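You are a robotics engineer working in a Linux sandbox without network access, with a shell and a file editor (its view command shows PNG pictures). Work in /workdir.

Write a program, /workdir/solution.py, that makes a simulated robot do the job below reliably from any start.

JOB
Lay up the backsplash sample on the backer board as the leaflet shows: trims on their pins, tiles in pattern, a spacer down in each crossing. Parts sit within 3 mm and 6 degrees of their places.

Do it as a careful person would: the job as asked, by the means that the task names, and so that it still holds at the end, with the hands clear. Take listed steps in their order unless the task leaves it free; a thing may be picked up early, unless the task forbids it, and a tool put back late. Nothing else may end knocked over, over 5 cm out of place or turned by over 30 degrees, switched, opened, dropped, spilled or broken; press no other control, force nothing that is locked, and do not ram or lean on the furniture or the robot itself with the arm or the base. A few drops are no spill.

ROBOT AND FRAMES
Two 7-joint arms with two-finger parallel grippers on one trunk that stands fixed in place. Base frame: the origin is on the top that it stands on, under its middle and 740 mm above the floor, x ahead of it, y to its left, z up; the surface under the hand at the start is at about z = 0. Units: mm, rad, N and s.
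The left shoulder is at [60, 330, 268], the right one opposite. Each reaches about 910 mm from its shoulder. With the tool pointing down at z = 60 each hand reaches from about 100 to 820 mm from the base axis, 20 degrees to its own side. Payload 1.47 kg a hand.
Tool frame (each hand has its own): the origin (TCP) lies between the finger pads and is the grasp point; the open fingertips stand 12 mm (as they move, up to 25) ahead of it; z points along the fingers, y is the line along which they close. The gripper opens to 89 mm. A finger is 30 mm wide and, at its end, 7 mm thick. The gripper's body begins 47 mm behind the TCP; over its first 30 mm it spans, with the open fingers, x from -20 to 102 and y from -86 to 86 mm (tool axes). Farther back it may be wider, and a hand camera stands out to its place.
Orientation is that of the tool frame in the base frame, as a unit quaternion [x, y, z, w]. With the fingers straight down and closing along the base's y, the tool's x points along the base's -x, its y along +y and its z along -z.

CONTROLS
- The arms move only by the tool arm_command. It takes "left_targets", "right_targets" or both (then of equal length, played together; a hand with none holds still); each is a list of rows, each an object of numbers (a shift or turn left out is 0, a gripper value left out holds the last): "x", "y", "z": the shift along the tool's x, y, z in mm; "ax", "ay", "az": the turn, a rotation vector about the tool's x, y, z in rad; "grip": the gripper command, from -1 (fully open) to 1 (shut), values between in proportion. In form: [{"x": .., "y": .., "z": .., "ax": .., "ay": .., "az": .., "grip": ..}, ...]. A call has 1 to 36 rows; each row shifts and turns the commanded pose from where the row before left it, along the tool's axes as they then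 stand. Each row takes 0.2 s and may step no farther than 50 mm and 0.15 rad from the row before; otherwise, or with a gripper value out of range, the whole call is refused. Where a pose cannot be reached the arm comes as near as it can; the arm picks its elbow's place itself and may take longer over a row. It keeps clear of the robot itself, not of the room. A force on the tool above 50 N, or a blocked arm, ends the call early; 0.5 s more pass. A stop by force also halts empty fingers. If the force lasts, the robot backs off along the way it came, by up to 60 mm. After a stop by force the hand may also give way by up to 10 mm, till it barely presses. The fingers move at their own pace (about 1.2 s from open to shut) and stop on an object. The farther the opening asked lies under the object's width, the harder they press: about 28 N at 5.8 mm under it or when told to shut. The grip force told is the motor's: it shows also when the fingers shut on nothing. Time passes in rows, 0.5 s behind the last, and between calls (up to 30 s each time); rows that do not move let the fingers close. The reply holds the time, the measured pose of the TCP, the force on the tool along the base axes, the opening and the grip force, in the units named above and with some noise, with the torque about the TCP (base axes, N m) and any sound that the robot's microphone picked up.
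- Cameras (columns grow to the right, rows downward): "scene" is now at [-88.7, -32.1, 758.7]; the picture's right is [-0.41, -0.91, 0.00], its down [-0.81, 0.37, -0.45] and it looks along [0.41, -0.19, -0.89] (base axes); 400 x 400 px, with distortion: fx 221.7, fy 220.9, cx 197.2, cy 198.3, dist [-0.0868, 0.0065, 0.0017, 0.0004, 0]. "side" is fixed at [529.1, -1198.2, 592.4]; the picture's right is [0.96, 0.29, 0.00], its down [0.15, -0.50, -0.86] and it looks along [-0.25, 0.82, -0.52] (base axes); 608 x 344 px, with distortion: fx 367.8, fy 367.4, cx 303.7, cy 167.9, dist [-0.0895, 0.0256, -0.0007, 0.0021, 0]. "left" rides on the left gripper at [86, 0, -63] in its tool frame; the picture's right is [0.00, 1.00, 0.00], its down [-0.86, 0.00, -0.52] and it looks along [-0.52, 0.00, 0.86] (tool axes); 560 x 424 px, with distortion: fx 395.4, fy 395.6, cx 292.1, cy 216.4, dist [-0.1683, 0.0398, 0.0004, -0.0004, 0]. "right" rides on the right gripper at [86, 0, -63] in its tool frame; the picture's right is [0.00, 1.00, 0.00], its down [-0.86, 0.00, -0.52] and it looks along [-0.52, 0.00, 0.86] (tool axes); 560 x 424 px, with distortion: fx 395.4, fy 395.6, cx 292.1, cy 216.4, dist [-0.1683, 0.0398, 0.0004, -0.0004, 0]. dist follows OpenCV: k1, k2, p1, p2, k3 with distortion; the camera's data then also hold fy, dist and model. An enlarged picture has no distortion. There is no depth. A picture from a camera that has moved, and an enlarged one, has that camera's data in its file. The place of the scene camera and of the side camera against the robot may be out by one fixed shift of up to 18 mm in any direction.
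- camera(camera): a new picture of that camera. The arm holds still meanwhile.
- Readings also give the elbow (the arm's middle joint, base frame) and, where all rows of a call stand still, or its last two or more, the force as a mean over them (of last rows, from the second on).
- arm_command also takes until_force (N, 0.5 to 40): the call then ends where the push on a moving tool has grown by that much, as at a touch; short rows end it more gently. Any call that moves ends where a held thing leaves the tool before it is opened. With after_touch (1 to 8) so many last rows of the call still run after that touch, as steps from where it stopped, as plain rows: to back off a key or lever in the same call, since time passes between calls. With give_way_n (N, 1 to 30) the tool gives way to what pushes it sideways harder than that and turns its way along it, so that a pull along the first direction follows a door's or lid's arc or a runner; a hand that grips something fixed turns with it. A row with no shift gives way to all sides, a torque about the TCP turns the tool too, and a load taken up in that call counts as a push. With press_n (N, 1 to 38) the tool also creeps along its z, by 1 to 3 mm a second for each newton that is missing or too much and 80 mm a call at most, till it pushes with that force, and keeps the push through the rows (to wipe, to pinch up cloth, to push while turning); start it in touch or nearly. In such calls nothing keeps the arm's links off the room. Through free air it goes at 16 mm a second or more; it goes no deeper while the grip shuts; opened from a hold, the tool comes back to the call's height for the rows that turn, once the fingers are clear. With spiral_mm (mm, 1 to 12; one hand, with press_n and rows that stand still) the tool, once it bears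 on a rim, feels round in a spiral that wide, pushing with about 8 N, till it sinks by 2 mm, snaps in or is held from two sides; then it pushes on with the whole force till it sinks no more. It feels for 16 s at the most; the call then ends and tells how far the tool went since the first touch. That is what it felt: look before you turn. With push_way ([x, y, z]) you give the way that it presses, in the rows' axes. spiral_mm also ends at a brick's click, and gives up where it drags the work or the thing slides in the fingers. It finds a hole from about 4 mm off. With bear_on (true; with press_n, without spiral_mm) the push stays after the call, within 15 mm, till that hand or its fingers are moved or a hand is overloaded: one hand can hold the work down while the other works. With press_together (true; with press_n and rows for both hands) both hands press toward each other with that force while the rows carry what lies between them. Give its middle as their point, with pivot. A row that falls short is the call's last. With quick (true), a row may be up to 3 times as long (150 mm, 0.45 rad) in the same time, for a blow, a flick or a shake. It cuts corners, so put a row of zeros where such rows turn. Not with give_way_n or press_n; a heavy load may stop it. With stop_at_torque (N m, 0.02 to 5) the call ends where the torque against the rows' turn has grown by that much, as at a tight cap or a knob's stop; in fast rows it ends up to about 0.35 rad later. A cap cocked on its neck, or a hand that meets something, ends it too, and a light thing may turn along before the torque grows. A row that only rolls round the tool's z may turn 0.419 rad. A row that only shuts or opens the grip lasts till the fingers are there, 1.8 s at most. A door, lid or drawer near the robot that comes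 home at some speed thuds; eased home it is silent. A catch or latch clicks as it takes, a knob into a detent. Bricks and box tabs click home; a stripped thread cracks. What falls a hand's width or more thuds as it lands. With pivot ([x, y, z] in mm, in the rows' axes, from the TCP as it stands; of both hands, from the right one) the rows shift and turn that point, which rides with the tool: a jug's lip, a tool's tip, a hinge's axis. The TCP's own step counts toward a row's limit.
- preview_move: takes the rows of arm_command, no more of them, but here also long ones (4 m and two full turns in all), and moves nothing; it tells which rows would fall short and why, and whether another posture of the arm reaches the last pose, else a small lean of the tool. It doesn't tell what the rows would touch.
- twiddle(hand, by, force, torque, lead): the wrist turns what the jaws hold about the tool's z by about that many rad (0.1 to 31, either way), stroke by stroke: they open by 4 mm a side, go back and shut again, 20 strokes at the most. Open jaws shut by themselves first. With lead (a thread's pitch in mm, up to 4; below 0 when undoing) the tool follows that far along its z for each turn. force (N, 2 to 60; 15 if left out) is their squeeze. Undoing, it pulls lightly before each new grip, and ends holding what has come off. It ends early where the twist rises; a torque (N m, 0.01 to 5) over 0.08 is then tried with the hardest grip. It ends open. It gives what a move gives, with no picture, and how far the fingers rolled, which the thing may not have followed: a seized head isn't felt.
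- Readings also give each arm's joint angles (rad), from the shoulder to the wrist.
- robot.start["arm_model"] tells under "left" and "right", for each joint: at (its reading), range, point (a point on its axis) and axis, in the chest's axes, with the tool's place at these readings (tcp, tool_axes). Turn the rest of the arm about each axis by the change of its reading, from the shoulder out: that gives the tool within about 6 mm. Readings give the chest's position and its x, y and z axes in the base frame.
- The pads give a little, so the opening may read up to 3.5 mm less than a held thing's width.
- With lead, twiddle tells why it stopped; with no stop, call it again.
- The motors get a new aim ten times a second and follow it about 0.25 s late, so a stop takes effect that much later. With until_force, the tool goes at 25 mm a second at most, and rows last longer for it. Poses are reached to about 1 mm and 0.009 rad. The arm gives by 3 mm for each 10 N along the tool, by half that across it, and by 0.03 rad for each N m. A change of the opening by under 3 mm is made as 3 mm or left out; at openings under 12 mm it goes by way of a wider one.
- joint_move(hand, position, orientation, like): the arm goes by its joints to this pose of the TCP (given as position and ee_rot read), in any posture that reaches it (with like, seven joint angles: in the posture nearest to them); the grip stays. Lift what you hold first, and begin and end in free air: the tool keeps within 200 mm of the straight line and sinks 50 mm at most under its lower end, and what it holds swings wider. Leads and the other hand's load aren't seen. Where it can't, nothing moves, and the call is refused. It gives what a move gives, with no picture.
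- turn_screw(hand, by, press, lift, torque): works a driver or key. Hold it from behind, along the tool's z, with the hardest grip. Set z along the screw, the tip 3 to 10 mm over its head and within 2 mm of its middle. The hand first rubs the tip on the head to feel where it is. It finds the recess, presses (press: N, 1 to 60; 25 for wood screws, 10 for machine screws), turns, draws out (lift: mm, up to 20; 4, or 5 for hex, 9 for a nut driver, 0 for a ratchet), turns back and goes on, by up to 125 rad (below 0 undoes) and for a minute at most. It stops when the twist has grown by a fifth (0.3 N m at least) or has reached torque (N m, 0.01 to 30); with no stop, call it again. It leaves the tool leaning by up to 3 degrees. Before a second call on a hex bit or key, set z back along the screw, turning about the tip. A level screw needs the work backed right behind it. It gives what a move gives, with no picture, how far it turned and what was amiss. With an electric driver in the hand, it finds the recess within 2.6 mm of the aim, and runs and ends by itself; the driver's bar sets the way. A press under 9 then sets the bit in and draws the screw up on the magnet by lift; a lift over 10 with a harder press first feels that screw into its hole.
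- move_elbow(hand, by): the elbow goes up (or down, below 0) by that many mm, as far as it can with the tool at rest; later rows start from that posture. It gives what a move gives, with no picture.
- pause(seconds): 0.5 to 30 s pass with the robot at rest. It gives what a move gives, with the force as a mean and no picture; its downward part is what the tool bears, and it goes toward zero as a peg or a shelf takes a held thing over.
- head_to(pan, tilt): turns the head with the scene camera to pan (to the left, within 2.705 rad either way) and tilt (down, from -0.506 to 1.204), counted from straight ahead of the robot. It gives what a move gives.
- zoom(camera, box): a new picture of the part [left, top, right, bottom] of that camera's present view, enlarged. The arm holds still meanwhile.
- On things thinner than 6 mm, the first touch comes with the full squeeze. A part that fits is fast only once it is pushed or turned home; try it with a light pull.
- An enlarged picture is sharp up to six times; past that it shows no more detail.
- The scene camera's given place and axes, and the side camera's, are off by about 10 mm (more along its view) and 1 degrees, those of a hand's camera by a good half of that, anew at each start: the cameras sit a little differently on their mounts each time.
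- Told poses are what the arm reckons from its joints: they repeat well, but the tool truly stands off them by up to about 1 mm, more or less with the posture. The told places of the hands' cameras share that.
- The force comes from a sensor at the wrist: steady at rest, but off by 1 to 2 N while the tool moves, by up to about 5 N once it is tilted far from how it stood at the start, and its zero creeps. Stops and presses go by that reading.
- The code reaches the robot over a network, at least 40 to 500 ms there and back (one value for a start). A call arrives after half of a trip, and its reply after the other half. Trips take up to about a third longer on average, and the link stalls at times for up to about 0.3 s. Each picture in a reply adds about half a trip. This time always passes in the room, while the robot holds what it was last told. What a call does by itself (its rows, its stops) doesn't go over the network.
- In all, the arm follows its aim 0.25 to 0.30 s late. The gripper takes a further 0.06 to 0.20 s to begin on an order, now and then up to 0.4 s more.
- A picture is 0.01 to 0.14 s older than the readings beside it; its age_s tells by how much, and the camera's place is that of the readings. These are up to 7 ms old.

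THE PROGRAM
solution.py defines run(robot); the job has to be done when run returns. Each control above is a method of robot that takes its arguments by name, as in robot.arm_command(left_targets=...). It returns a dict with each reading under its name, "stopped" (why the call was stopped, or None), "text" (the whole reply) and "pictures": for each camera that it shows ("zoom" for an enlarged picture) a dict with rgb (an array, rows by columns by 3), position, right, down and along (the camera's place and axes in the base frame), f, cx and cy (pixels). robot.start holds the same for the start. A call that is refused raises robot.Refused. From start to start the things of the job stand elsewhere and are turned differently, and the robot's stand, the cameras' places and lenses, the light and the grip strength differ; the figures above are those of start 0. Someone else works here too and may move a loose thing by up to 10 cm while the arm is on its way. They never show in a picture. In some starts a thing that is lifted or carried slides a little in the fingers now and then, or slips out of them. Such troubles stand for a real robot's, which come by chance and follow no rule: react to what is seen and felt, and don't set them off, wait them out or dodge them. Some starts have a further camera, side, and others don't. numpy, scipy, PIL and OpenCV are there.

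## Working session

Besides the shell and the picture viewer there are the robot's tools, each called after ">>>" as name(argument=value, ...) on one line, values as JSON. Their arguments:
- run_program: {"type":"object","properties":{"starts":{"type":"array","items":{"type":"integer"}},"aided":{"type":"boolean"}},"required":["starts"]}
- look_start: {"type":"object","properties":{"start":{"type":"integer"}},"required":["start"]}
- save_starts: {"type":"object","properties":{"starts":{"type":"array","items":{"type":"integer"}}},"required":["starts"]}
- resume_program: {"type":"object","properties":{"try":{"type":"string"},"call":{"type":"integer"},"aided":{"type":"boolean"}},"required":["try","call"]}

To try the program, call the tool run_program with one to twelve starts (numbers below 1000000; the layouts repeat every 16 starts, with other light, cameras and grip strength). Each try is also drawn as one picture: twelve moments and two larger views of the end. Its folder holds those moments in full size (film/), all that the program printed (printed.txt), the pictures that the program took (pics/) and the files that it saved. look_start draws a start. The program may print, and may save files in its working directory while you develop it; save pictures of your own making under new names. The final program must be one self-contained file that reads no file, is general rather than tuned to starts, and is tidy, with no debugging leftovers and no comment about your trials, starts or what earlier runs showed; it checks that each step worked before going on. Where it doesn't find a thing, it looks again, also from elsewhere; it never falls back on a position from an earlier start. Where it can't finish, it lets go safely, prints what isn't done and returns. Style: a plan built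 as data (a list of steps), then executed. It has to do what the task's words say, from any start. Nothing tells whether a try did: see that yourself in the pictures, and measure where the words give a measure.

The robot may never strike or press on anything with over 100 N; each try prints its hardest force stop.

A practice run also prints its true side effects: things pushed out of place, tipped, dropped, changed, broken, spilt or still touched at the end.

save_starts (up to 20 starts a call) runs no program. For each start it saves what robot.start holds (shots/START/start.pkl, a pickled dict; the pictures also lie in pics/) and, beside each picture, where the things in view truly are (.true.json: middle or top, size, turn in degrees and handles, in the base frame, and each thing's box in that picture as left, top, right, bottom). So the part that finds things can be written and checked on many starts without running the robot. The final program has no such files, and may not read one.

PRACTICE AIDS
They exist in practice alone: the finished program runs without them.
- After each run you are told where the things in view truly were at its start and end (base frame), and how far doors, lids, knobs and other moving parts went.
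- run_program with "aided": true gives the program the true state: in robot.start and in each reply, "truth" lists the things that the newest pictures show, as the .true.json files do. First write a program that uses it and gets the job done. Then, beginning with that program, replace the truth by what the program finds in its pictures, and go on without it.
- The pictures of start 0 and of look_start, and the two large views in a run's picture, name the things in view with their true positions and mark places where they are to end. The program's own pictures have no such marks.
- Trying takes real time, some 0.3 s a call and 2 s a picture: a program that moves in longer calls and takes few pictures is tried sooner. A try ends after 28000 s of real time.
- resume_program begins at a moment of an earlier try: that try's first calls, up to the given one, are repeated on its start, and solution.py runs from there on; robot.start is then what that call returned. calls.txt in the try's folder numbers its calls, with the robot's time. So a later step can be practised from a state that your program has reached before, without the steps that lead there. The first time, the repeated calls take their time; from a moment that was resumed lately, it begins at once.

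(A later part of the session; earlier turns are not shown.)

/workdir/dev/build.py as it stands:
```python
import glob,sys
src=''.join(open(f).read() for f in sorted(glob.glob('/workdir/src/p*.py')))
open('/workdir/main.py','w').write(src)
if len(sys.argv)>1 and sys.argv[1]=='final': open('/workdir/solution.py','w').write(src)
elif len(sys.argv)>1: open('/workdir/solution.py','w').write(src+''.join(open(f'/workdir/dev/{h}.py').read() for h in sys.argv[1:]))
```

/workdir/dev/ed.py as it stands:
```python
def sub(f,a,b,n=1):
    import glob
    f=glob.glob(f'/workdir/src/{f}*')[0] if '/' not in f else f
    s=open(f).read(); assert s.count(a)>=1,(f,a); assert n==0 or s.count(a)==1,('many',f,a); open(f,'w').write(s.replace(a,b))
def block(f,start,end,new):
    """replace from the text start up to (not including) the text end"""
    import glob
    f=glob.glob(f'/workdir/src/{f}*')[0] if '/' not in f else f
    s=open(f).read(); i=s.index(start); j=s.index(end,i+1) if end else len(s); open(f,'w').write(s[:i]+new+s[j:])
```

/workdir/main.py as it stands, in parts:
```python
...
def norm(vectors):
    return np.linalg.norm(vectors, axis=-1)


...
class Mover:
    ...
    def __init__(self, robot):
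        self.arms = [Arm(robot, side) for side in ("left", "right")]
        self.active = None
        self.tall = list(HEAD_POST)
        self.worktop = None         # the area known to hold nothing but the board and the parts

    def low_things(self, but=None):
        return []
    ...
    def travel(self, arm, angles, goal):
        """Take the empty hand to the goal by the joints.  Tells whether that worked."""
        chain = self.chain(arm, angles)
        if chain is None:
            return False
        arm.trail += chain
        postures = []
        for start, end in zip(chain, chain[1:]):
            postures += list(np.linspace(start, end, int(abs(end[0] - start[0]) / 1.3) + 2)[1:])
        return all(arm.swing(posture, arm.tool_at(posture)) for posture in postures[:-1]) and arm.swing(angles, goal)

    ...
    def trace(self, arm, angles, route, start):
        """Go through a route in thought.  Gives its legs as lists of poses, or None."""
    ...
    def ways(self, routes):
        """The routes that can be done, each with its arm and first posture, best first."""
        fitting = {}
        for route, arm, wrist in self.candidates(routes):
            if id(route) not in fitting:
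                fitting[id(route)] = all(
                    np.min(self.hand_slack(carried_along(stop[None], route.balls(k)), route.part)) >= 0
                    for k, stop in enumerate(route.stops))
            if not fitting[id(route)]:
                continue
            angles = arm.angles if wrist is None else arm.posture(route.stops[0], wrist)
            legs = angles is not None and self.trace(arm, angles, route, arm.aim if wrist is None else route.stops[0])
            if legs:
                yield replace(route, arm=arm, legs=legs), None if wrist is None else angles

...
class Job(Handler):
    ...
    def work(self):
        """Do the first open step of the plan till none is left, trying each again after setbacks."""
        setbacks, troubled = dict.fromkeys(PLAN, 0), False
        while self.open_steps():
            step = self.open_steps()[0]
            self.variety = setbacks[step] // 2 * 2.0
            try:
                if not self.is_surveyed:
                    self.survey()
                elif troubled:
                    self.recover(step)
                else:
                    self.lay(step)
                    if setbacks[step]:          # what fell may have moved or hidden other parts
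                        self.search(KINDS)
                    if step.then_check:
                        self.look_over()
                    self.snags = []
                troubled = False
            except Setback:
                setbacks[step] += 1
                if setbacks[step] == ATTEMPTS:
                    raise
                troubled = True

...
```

View /tmp/v.png

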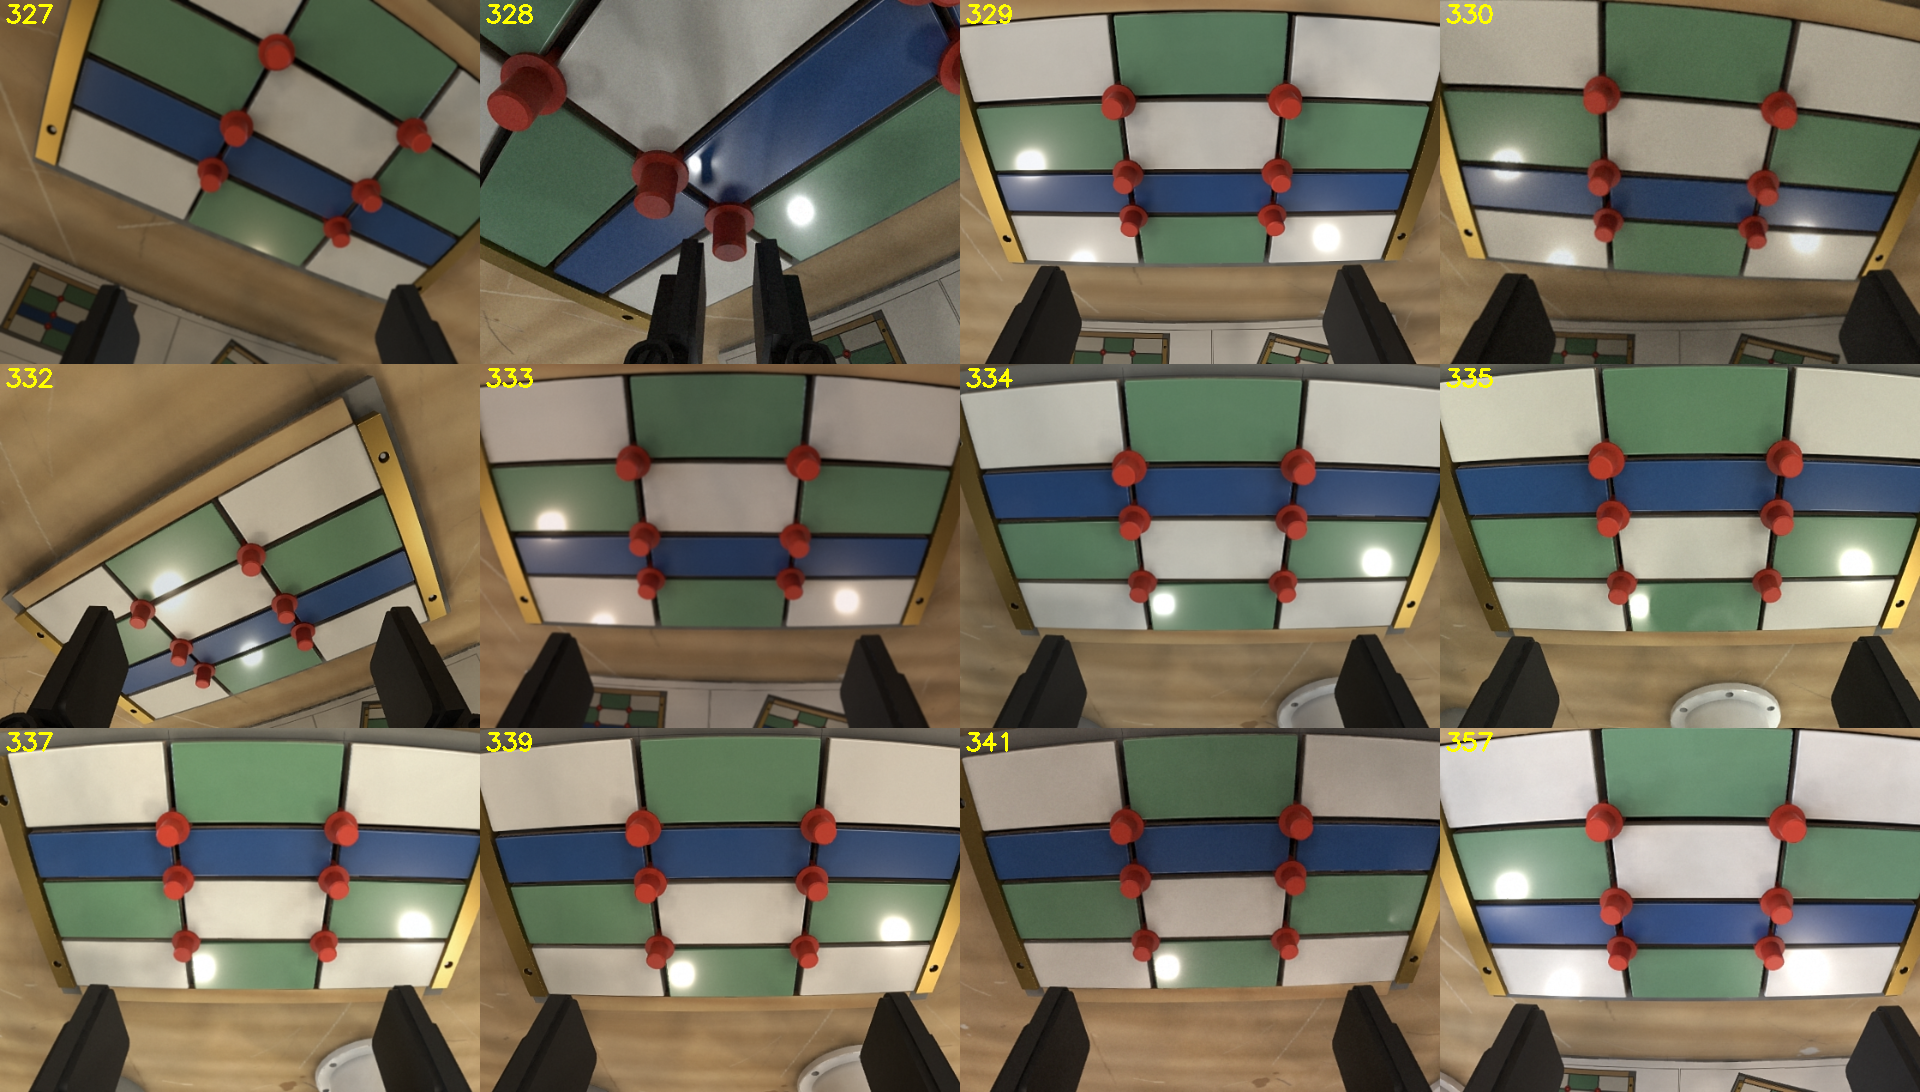

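```bash
cd /workdir && export OMP_NUM_THREADS=1 && python3 - <<'EOF'
import sys; sys.path.insert(0,'/workdir/dev')
from ed import *
sub('p5','''        self.worktop = None         # the area known to hold nothing but the board and the parts
''','''        self.worktop = None         # the area known to hold nothing but the board and the parts
        self.dead_ends = []         # postures to which no way was found
''')
sub('p5','''        if chain is None:
            return False
''','''        if chain is None:
            self.dead_ends.append(angles)
            return False
''')
sub('p5','''            legs = angles is not None and self.trace(arm, angles, route, arm.aim if wrist is None else route.stops[0])
''','''            if angles is None or wrist is not None and any(norm(angles - end) < 0.1 for end in self.dead_ends):
                continue
            legs = self.trace(arm, angles, route, arm.aim if wrist is None else route.stops[0])
''')
sub('p8','''            self.variety = setbacks[step] // 2 * 2.0
''','''            self.variety, self.dead_ends = setbacks[step] // 2 * 2.0, []
''')
EOF
python3 dev/build.py; V=1 W=170 dev/L 038_start330 3615 3675 | grep -v "fit_board\|NONE" | cut -c1-170 | head -50; echo; W=170 dev/L 038_start332 280 400 | grep -v "fit_board\|NONE\|picture" | cut -c1-150 | head -60
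```

```text
[3615.6 c921] . arm_c l 1 (379.5,174.2,75.0 y38.7 tilt0.0,12.5) w 17.7 F [1.6, 0.4, -0.5] 
[3615.6 c922] picture #173 left
[3615.6 c922] gauge #173 spacer (-53.8,48.1,12.0 y0.1) 55/58 pin46
[3615.6 c922] finish ----- left spacer over row 3
[3615.6 c922] lay ===== left spacer over row 3: (-53.8,48.1,12.0 y0.1) misfit 0.97 [cpu 1.40]
[3615.6 c922] move_aside -> False
[3617.2 c923] . arm_c l 1 (379.4,173.9,100.0 y38.7 tilt0.0,12.5) w 17.7 F [1.2, 0.4, -0.4] 
[3618.4 c924] . arm_c l 1 (379.3,173.9,99.8 y38.7 tilt0.0,12.5) w 0.0 F [1.4, 0.4, -0.6] 
[3620.9 c925] . joint l 0 (329.3,198.0,371.0 y38.7) w 0.0 F [1.1, 0.0, -0.5] dq 0.03 
[3624.7 c926] . joint l 0 (573.7,-135.3,209.9 y-145.4) w 0.0 F [1.2, 0.0, -0.4] dq 0.03 
[3626.1 c927] . joint l 0 (575.0,-135.2,117.2 y-145.3 tilt0.2,20.0) w 0.0 F [0.9, 0.2, -0.2] dq 0.05 
[3626.1 c928] enter 20 routes -> left cost 2.8 (574.4,-135.2,117.5 y-145.4 tilt-0.0,20.1) (574.4,-135.2,57.5 y-145.4 tilt-0.0,20.1) (530.5,-144.6,57.5 y-145.4 tilt-0.0,20
[3626.1 c929] picture #174 left
[3626.1 c929] note wanted (572.8,-134.7,0.0 y35.5) #174 green:0 white:0 blue :0 trim:0 space:1
[3627.5 c930] . arm_c l 1 (573.4,-134.3,118.0 y-144.8 tilt0.2,20.0) w 0.0 F [1.4, 0.5, -0.8] 
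[3627.5 c931] enter 20 routes -> left cost 2.8 (573.6,-134.1,117.5 y-144.5 tilt0.0,20.1) (573.6,-134.1,57.5 y-144.5 tilt0.0,20.1) (529.6,-143.6,57.5 y-144.5 tilt0.0,20.1)
[3627.5 c931] drag spacer [ 12.99 -43.08] (573.6,-134.1,57.5 y-144.5 tilt0.0,20.1)
[3628.7 c932] . arm_c l 2 (573.4,-134.5,62.0 y-144.6 tilt0.2,20.0) w 0.0 F [1.0, 0.0, -0.7] 
[3630.2 c933] . arm_c l 5 (573.8,-134.6,56.0 y-144.6 tilt0.1,19.9) w 0.0 F [1.1, 0.3, 0.2] {'until_force': 3} STOP stopped in row 4 (left hand): the force on the tool cha
[3630.2 c933] feel_down by 12.0 short 6.5
[3633.5 c934] . arm_c l 13 (529.5,-143.5,40.0 y-144.7 tilt0.1,20.0) w 0.0 F [0.8, 0.7, -0.8] {'press_n': 4} 
[3634.8 c935] . arm_c l 2 (529.6,-143.4,117.7 y-144.6 tilt0.2,19.9) w 0.0 F [1.3, 0.4, -0.1] 
[3634.8 c936] picture #175 left
[3634.8 c936] SETBACK the spacer is not where it was
[3637.6 c937] . arm_c l 1 (529.7,-143.4,117.6 y-144.6 tilt0.1,19.9) w 88.5 F [1.0, 0.5, -0.4] 
[3640.0 c938] . joint l 0 (292.3,121.2,169.8 y-179.7) w 88.5 F [1.2, 0.7, -0.2] dq 0.01 
[3640.0 c938] enter 250 routes -> left cost -12.0 (292.9,120.8,170.0 y180.0)
[3640.0 c939] picture #176 left
[3640.0 c939] note #176 green:0 white:0 blue :0 trim:0 space:1
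[3642.8 c940] . arm_c l 4 (322.9,198.2,170.1 y-150.0) w 88.5 F [1.3, 0.4, -1.0] 
[3642.8 c940] enter 250 routes -> left cost -11.6 (323.0,197.4,170.0 y-150.0)
[3642.8 c941] picture #177 left
[3642.8 c941] note #177 green:0 white:0 blue :0 trim:0 space:1
[3649.8 c942] . joint l 0 (361.2,-147.6,170.1 y60.3) w 88.5 F [1.1, 1.0, -0.5] dq 0.03 
[3649.8 c942] enter 250 routes -> left cost -12.0 (361.3,-147.6,170.0 y60.0)
[3649.8 c943] picture #178 left
[3649.8 c943] note #178 green:0 white:0 blue :0 trim:0 space:1
[3652.2 c944] . arm_c l 4 (437.6,-70.6,169.6 y30.0) w 88.5 F [1.0, 0.4, -0.6] 
[3652.2 c944] enter 250 routes -> left cost -12.0 (438.0,-70.9,170.0 y30.0)
[3652.2 c945] picture #179 left
[3652.2 c945] note #179 green:0 white:0 blue :0 trim:0 space:1
[3652.2 c945] doubtful_steps DOUBT [] [cpu 3.59]
[3652.2 c945] move_aside -> False
[3655.4 c946] . arm_c l 1 (437.8,-70.5,169.6 y30.3) w 0.0 F [0.9, 0.6, -0.6] 
[3657.3 c947] . joint l 0 (423.0,-55.4,370.8 y30.3) w 0.0 F [0.8, 0.5, -0.8] dq 0.04 
[3661.7 c948] . joint l 0 (576.3,-134.4,117.3 y-148.1 tilt-0.1,20.1) w 0.0 F [1.0, 0.4, -0.6] dq 0.05 
[3661.7 c949] enter 20 routes -> left cost 2.8 (576.1,-135.0,117.5 y-148.2 tilt0.0,20.1) (576.1,-135.0,57.5 y-148.2 tilt0.0,20.1) (531.7,-142.3,57.5 y-148.2 tilt0.0,20.1)
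[3661.7 c950] picture #180 left
[3661.7 c950] note wanted (575.3,-135.3,0.0 y31.9) #180 green:0 white:0 blue :0 trim:0 space:1
[3663.1 c951] . arm_c l 1 (576.2,-134.4,117.4 y-148.0 tilt-0.1,20.0) w 0.0 F [1.2, 0.8, -0.5] 

[ 280.5 c160] feel_down by 28.0 short 0.2
[ 282.7 c161] pick_up white tile (165.1,-595.7,0.0 y97.4) hold (0.0,0.0,24.5 y-0.0) w 50.1
[ 285.9 c162] SETBACK the right hand did not get where it was sent
[ 288.8 c164] enter 250 routes -> right cost -11.9 (294.8,-494.8,200.0 y60.0)
[ 288.8 c165] note #42 green:4 white:4 blue :3 trim:0 space:6
[ 294.1 c166] enter 250 routes -> right cost -12.0 (337.0,-148.9,170.0 y30.0)
[ 294.1 c167] note #43 green:4 white:4 blue :3 trim:0 space:6
[ 296.7 c168] enter 249 routes -> right cost -12.0 (371.7,-263.9,170.0 y0.0)
[ 296.7 c169] note #44 green:4 white:4 blue :3 trim:0 space:6
[ 296.7 c169] doubtful_steps DOUBT []
[ 303.7 c172] enter 128 routes -> right cost 0.8 (223.8,-529.6,100.0 y101.0) (223.8,-529.6,24.1 y101.0) (223.8,-529.6,69.1 y101.0) (256.9,-297.5,69.1 
[ 303.7 c173] note wanted (236.1,-528.3,0.0 y107.5) #45 green:4 white:4 blue :3 trim:0 space:6
[ 305.9 c175] enter 32 routes -> right cost 0.9 (236.1,-528.3,100.0 y107.5) (236.1,-528.3,24.1 y107.5) (236.1,-528.3,69.1 y107.5) (256.9,-297.5,69.1 y
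[ 307.5 c177] measure ODD #46 white tile (236.5,-529.8,4.4 y106.8 tilt1.7,-5.6)
[ 307.5 c177] note wanted (236.5,-529.8,4.4 y106.8 tilt1.7,-5.6) #46 green:4 white:4 blue :3 trim:0 space:6
[ 312.1 c179] feel_down by 28.0 short 0.2
[ 314.1 c180] pick_up white tile (236.5,-529.8,0.0 y106.8) hold (0.0,-0.0,24.5 y-0.0) w 50.1
[ 320.9 c183] in_hand #47 hold (1.8,0.1,19.7 y-0.2 tilt-1.1,5.6) 83/83 pin37
[ 322.9 c185] in_hand #48 hold (2.3,0.5,19.7 y-0.2 tilt-1.5,5.6) 81/82 pin36
[ 322.9 c185] line_up goal (257.0,-295.7,31.6 y89.9 tilt-1.3,5.5) from (257.0,-296.6,46.4 y89.9 tilt-1.3,5.5)
[ 326.1 c187] feel_down by 15.0 short 8.7
[ 327.3 c189] in_hand #49 hold (2.3,0.7,19.9 y-0.2 tilt-1.6,5.6) 82/83 pin36
[ 327.3 c189] line_up goal (257.0,-295.6,31.8 y90.0 tilt-1.3,5.5) from (256.2,-295.9,46.9 y90.0 tilt-1.3,5.5)
[ 330.5 c191] feel_down by 15.0 short 8.5
[ 331.7 c193] in_hand #50 hold (2.1,0.2,20.0 y-0.2 tilt-1.6,5.6) 82/83 pin36
[ 331.7 c193] line_up goal (257.1,-295.9,31.9 y89.9 tilt-1.3,5.5) from (256.7,-296.3,46.4 y89.9 tilt-1.3,5.5)
[ 334.9 c195] feel_down by 15.0 short 8.2
[ 336.1 c197] in_hand #51 hold (2.1,0.3,20.0 y-0.1 tilt-1.6,5.6) 83/83 pin37
[ 336.1 c197] line_up goal (257.1,-295.8,31.9 y90.0 tilt-1.3,5.3) from (256.7,-296.2,47.0 y90.0 tilt-1.3,5.3)
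[ 339.3 c199] feel_down by 15.0 short 8.4
[ 340.6 c201] in_hand #52 hold (2.3,0.5,19.8 y-0.1 tilt-1.6,5.6) 81/82 pin36
[ 340.6 c201] line_up goal (257.1,-295.6,31.7 y90.0 tilt-1.3,5.5) from (256.5,-296.2,46.3 y90.0 tilt-1.3,5.5)
[ 345.0 c204] feel_down by 15.0 short 8.7
[ 346.2 c206] in_hand #53 hold (2.4,0.5,19.8 y-0.1 tilt-1.6,5.6) 82/82 pin37
[ 346.2 c206] line_up goal (257.1,-295.8,31.6 y90.0 tilt-1.3,5.3) from (257.5,-295.5,46.3 y90.0 tilt-1.3,5.3)
[ 349.4 c208] feel_down by 15.0 short 8.9
[ 350.6 c210] in_hand #54 hold (2.3,0.5,20.0 y-0.2 tilt-1.6,5.6) 81/82 pin36
[ 350.6 c210] line_up goal (257.0,-295.7,32.0 y90.0 tilt-1.3,5.5) from (256.7,-295.8,46.4 y90.0 tilt-1.3,5.5)
[ 353.7 c212] feel_down by 15.0 short 8.6
[ 354.9 c214] in_hand #55 hold (2.6,0.3,20.0 y-0.2 tilt-1.6,5.6) 81/82 pin36
[ 354.9 c214] line_up goal (257.2,-295.5,31.9 y90.0 tilt-1.3,5.5) from (256.9,-295.5,46.7 y90.0 tilt-1.3,5.5)
[ 358.1 c216] feel_down by 15.0 short 8.6
[ 359.3 c218] in_hand #56 hold (2.2,0.2,19.9 y-0.1 tilt-1.6,5.6) 82/82 pin37
[ 359.3 c218] line_up goal (257.1,-295.8,31.8 y90.0 tilt-1.3,5.3) from (257.1,-295.1,46.4 y90.0 tilt-1.3,5.3)
[ 362.5 c220] feel_down by 15.0 short 8.5
[ 363.7 c222] in_hand #57 hold (2.1,0.1,20.0 y-0.1 tilt-1.6,5.6) 82/83 pin36
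[ 363.7 c222] line_up goal (257.2,-295.8,31.9 y90.0 tilt-1.3,5.5) from (256.8,-295.8,46.5 y90.0 tilt-1.3,5.5)
[ 366.8 c224] feel_down by 15.0 short 8.5
[ 368.1 c225] SETBACK the white tile does not go down
[ 377.6 c227] feel_down by 47.7 short 3.3
[ 386.6 c232] enter 250 routes -> right cost -12.0 (337.0,-148.9,170.0 y30.0)
[ 386.6 c233] note #58 green:4 white:4 blue :3 trim:0 space:6
[ 389.3 c234] enter 249 routes -> right cost -12.0 (371.7,-263.9,170.0 y0.0)
[ 389.3 c235] note #59 green:4 white:4 blue :3 trim:0 space:6
[ 389.3 c235] doubtful_steps DOUBT []
[ 396.7 c238] enter 128 routes -> right cost 1.9 (234.9,-529.0,105.3 y-72.9) (236.4,-531.1,31.8 y-72.9 tilt-1.8,5.2) (234.9,-529.0,71.6 y-72.9) (256.9
[ 396.7 c239] measure ODD #60 white tile (236.8,-526.0,4.7 y108.0 tilt2.0,-5.0)
[ 396.7 c239] note wanted (236.8,-526.0,4.7 y108.0 tilt2.0,-5.0) #60 green:4 white:4 blue :3 trim:0 space:6
[ 398.9 c241] enter 32 routes -> right cost 2.8 (236.8,-526.0,104.7 y-72.0) (238.4,-528.0,31.2 y-72.0 tilt-2.0,5.0) (236.8,-526.0,71.6 y-72.0) (256.9,
```

```bash
cd /workdir && ls && wc -l src/* && ls runs 2>/dev/null | tail -30
```

```text
dev
main.py
pics
runs
shots
solution.py
src
start0
   240 src/p1_geometry.py
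   175 src/p2_things.py
   224 src/p3_vision.py
   263 src/p4_arm.py
   262 src/p5_mover.py
   432 src/p6_bench.py
   280 src/p7_handler.py
   279 src/p8_job.py
  2155 total
036_start313
036_start314
036_start315
036_start316
036_start317
036_start318
036_start319
036_start437
037_start309
037_start315
037_start320
037_start321
037_start322
037_start323
037_start324
037_start325
037_start326
037_start331
038_start327
038_start328
038_start329
038_start330
038_start332
038_start333
038_start334
038_start335
038_start337
038_start339
038_start341
038_start357
```

```bash
cd /workdir && cat dev/build.py && cat src/p8_job.py
```

```text
import glob,sys
src=''.join(open(f).read() for f in sorted(glob.glob('/workdir/src/p*.py')))
open('/workdir/main.py','w').write(src)
if len(sys.argv)>1 and sys.argv[1]=='final': open('/workdir/solution.py','w').write(src)
elif len(sys.argv)>1: open('/workdir/solution.py','w').write(src+''.join(open(f'/workdir/dev/{h}.py').read() for h in sys.argv[1:]))
# -------------------------------------------------------------------------------------- the job

ATTEMPTS = 10
ON_BOARD = spread(3, 3, 0.02, 0.01, 0.01, 3)
ALLOWED = 2.4               # the misfit at which a part no longer counts as laid
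# Try by try: the misfit that a tile may keep, and how much farther the finger goes because it gives.
SLIDES = ((1.0, 0.4), (1.1, 0.9), (1.2, 0.9), (1.3, 1.4), (1.6, 1.8), (2.0, 2.2), (np.inf, 0))
# Openings, turns of the hand and costs: a tile is pushed by the back of a finger, or by the sides of both.
PUSHES = ((14, (0, PI), 0), (0, (0, PI), 1), *((opening, (-PI / 2, PI / 2), 3) for opening in (72, 52, 32)))
PECKS = ((0, 0), (0, 0), (1, 0), (-1, 0), (0, 1), (0, -1), (1, 1), (-1, -1), (1, -1), (-1, 1))


class Job(Handler):
    """Lays the parts on the board and checks them there."""

    def target(self, step):
        """Where the step's part is to be set down, in the board's frame."""
        if step.kind is not SPACER:
            return pose(y=step.lead) @ step.place
        corners = np.vstack([apply(at, lattice(*((-half, half) for half in laid.kind.body.half[:2]), (0,)))
                             for laid, at in self.laid.items() if laid.lead])
        nearest = np.sort(corners[np.argsort(norm(corners - step.place[:3, 3]))[:4]], axis=0)
        return pose(*nearest[1:3].mean(axis=0))         # the middle of what the four tiles leave open

    def line_up(self, place):
        """The tool pose that puts the held part at the place, from pictures that show part and board."""
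        arm, kind = self.held.arm, self.held.part.kind
        for _ in range(3):
            picture = arm.picture()
            at = self.in_hand(picture)
            board = self.register(picture, [kind.body.at(at)])
            seen = inverse(board) @ at
            seen = level(seen) if tilt(seen) < 0.035 else seen
            board = level(board)
            goal = board @ place @ pose(yaw=self.held.turn) @ inverse(seen) @ inverse(board) @ picture.tool
            if tilt(goal) > 0.36 or apart(goal, picture.tool) > 40:
                raise Setback(f"the {kind.name} has slid too far in the fingers")
            if alike(raised(goal, HOVER_HEIGHT), picture.tool, 3, 2):
                break
            arm.go(raised(goal, HOVER_HEIGHT))
        return goal

    def seat(self, step, place):
        """Lower the held part till it is down, starting afresh whenever it lands on something."""
        arm = self.held.arm
        inward = -2.5 * np.sign(step.x) * (step.lead > 0)        # keeps a tile off the trim beside it
        for x, y in PECKS:
            goal = self.line_up(place)
            start = pose(*self.board[:2, :2] @ (x + inward, y), HOVER_HEIGHT - 3) @ goal
            arm.go_exactly(start)
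            short = arm.feel_down(HOVER_HEIGHT, 4 if step.lead else 7)
            self.check_hold()
            if short < 7:
                break
            arm.go(raised(arm.aim, 5), raised(goal, HOVER_HEIGHT))
        else:
            raise Setback(f"the {step.kind.name} does not go down")
        if step.lead:
            arm.go_exactly(at_height(goal, arm.tool[2, 3] + 0.5))

    def fit_on_board(self, picture, kind, at, board, but=None):
        """Fit a part near a pose in the board's frame, minding what stands in front of it."""
        solids = [step.kind.body.at(board @ laid) for step, laid in self.laid.items() if step is not but]
        solids += [part.solid for part in self.loose if apart(part.at, board @ at) > 10]
        solids = [solid.grown(1.5) for solid in (BATTEN.at(board), *solids)] + self.screens()
        fits = []
        for x, y in ((0, 0), (6, 0), (-6, 0), (0, 6), (0, -6)):
            fits.append(picture.fit(kind.model, board @ pose(x, y) @ at_height(at, BOARD_TOP), ON_BOARD, 4, solids))
            if fits[0].support > 0.85:
                break
        return max(fits, key=lambda fit: fit.merit - 4 * (fit is not fits[0]))

    def gauge(self, picture, part, pinning=0):
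        """Measure a part that lies on the board.  Gives its pose in the board's frame, and that frame."""
        board = self.register(picture)
        fit = self.fit_on_board(picture, part.kind, inverse(self.board) @ part.at, board)
        if fit.support < 0.55 or fit.pinning < pinning:
            raise Setback(f"the {part.kind.name} does not lie where it was put")
        at = at_height(level(inverse(board) @ fit.at), BOARD_TOP)
        part.at = self.board @ at
        return at, level(board)

    def close_view(self, step):
        """A picture from straight over a part's inner end, where its height does not distort the measure."""
        routes, half = [], step.kind.body.half[0] * (step.lead > 0)
        for end in (-np.sign(step.x),) if step.x else (-1, 1):
            for yaw, back, cost in ((PI * (end < 0), 68, 0), (PI / 2, 45, 2), (-PI / 2, 45, 2)):
                tool = self.board @ pose(step.x + half * end, step.y, 78, yaw) @ pose(-back) @ FINGERS_DOWN
                routes.append(Route([tool], self.active.opening, cost + self.variety * self.chance.random()))
        route = self.enter(routes)
        if route is None:
            raise Setback(f"there is no view of the {step.name}")
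        return route.arm.picture()

    def push_home(self, step, part, at, board):
        """Square a tile and close its joint by pushing it from behind.  Tells whether there was room for that."""
        def tool(y, lift, opening, turn):
            y += step.kind.width / 2 + (FINGER_WIDTH / 2 if turn % PI else opening / 2 + FINGER_THICKNESS)
            z = BOARD_TOP + 3 + lift + fingertip(opening)
            return at_height(board @ pose(at[0, 3], y, 0, turn), z) @ FINGERS_DOWN

        way = ((at[1, 3] + 5, 20), (at[1, 3] + 5, 0), (step.y + 3, 0))
        route = self.enter([Route([tool(y, lift, opening, turn) for y, lift in way], opening, cost, part=part)
                            for opening, turns, cost in PUSHES for turn in turns])
        if route is None:
            return False
        arm = route.arm
        if arm.feel_down(20, 5) > 2:
            raise Setback("a finger met something on its way down")
        arm.follow([route.stops[2]], step=3, until_force=6)
        left = 2
        for _ in range(5):
            part.at = self.board @ pose(at[0, 3], step.y + left, BOARD_TOP)
            left = self.gauge(arm.picture(), part)[0][1, 3] - step.y
            if left < 0.5:
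                break
            arm.follow([pose(*self.board[:2, 1] * -0.9 * left) @ arm.aim], step=2, until_force=6)
            left *= 0.2
        part.at = self.board @ pose(at[0, 3], step.y + left, BOARD_TOP)
        back = pose(*self.board[:2, 1] * 3) @ arm.aim
        arm.go(back, raised(back, 35))
        return True

    def true_up(self, step, part):
        """Slide a tile under a fingertip till it measures right.  Gives its last measure."""
        is_outermost = not any(other.x == step.x and other.y > step.y for other in self.laid)
        for tolerance, overshoot in SLIDES:
            at, board = self.gauge(self.close_view(step), part, pinning=5)
            if self.misfit(step, at) < tolerance:
                return at
            if at[1, 3] - step.y > 4 and self.push_home(step, part, at, board):
                continue
            askew = abs(wrap(heading(at))) > 0.02
            lead = 7.5 * (askew and is_outermost and overshoot < 1.5)       # drawn out, it can be squared again
            points = lattice((-36, 36) if askew and not lead else (0,), (0,), (0,))
            errors = apply(step.place, points + (0, lead, 0)) - apply(at, points)
            worst = norm(errors).argmax()
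            shift = self.board[:2, :2] @ (errors + overshoot * unit(errors))[worst, :2]
            route = self.enter(self.drag_routes(part, shift, self.touches(part, points[worst, :1], DRAG_LEANS)))
            if route is None:
                return at
            self.drag(route)

    @staticmethod
    def misfit(step, at):
        """How far a part is off its place: the larger of its shift in mm and its turn in degrees."""
        turn = np.degrees(wrap(heading(at) - step.yaw, step.kind.symmetry))
        if step.kind is SPACER:         # the tiles hold it more closely than it can be measured
            return max(apart(at, step.place) / 1.6, abs(turn) / 2.5)
        return max(apart(at, step.place), abs(turn))

    def is_set_down(self, step, part):
        """Whether the part lies flat on the board at the step's place, or square and straight in front of it."""
        at = inverse(self.board) @ part.at
        lead = np.clip(at[1, 3] - step.y, 0, 2 * step.lead)
        return (part.kind is step.kind and abs(at[2, 3] - BOARD_TOP) < 2 and tilt(at) < 0.02
                and self.misfit(step, pose(y=-lead) @ at) < (7 if step.lead else 3.5))

    def finish(self, step, part, picture):
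        """Measure a part that is set down and bring a tile home; then it counts as laid."""
        part.at = turned_like(part.at, self.board @ step.place, step.kind.symmetry)
        at, board = self.gauge(picture, part)
        if step.lead and self.is_set_down(step, part) and not self.is_locked(step):
            if at[1, 3] - step.y > 5:
                self.push_home(step, part, at, board)
            at = self.true_up(step, part)
        if self.misfit(step, at) > ALLOWED:
            raise Setback(f"the {step.name} is off its place")
        self.loose.remove(part)
        self.laid[step] = at

    def lay(self, step):
        for part in self.loose:
            if self.variety < 3 and self.is_set_down(step, part):
                self.finish(step, part, self.close_view(step))
                return
        place = self.target(step)
        self.fetch(step.kind, self.board @ place)
        self.seat(step, place)
        part = Part(step.kind, self.board @ place)
        self.let_go(part)
        self.finish(step, part, self.active.picture())

    def is_locked(self, step):
        """Whether a spacer holds the step's tile, and hides its end."""
        return step.lead and any(other.kind is SPACER and abs(other.x - step.x) < 60 and abs(other.y - step.y) < 35
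                                 for other in self.laid)

    def doubtful_steps(self):
        """The steps whose parts lie poorly, or look shifted in a picture of the board and right in none."""
        self.viewpoints, doubted, cleared = [], set(), set()
        for picture in self.sweep(apply(self.board, [at[:3, 3] for at in self.laid.values()]), 170, most=4):
            board = self.register(picture)
            self.note(picture)
            for step, at in self.laid.items():
                fit = self.fit_on_board(picture, step.kind, at, board, but=step)
                shifted = self.misfit(step, inverse(board) @ fit.at) > max(2.2, self.misfit(step, at) + 0.7)
                if fit.support < 0.4 or shifted and not self.is_locked(step):
                    doubted.update([step] * (fit.match.in_view > 30))
                elif fit.hits > 20 and (fit.pinning > 3 or self.is_locked(step)):
                    cleared.add(step)
        poor = {step for step, at in self.laid.items()
                if step.lead and self.misfit(step, at) > 1.4 and not self.is_locked(step)}
        return [step for step in PLAN if step in (doubted - cleared) | poor]

    def look_over(self):
        """Check what is laid and not covered.  A tile that has shifted is slid back."""
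        try:
            steps = self.doubtful_steps()
        except Setback:
            self.refind_board()
            steps = self.doubtful_steps()
        for step in steps:
            part = Part(step.kind, self.board @ self.laid[step])
            over_it = apply(part.at, step.kind.footprint(0, step.kind.height + 3))
            if all(other.solid.distance(over_it).min() > 4 for other in self.loose):
                del self.laid[step]
                self.loose.append(part)
                self.finish(step, part, self.close_view(step))

    def empty_hand(self):
        """Let go of whatever is held, at a safe place, and lift the hand."""
        if self.still_holds():
            self.put_back()
        self.held = None
        if self.active is not None:
            self.withdraw(self.active)

    def recover(self, step):
        """After a setback: free the hand, check the board and find the part for the step again."""
        near = self.active.tool[:3, 3]
        self.empty_hand()
        self.search([step.kind], near)
        if self.laid:
            self.look_over()

    def work(self):
        """Do the first open step of the plan till none is left, trying each again after setbacks."""
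        setbacks, troubled = dict.fromkeys(PLAN, 0), False
        while self.open_steps():
            step = self.open_steps()[0]
            self.variety, self.dead_ends = setbacks[step] // 2 * 2.0, []
            try:
                if not self.is_surveyed:
                    self.survey()
                elif troubled:
                    self.recover(step)
                else:
                    self.lay(step)
                    if setbacks[step]:          # what fell may have moved or hidden other parts
                        self.search(KINDS)
                    if step.then_check:
                        self.look_over()
                    self.snags = []
                troubled = False
            except Setback:
                setbacks[step] += 1
                if setbacks[step] == ATTEMPTS:
                    raise
                troubled = True

    def stand_clear(self):
        try:
            self.empty_hand()
        except Setback as setback:
            print(f"While letting go: {setback}.")
        if self.active is not None:
            self.park(self.active)


def run(robot):
    job = Job(robot)
    try:
        job.work()
    except Exception as trouble:        # whatever it is, the hand has to be freed
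        print(f"Stopped: {trouble}.")
    job.stand_clear()
    missing = [step.name for step in job.open_steps()]
    print("Not done: " + "; ".join(missing) if missing else "The sample is laid up.")
```

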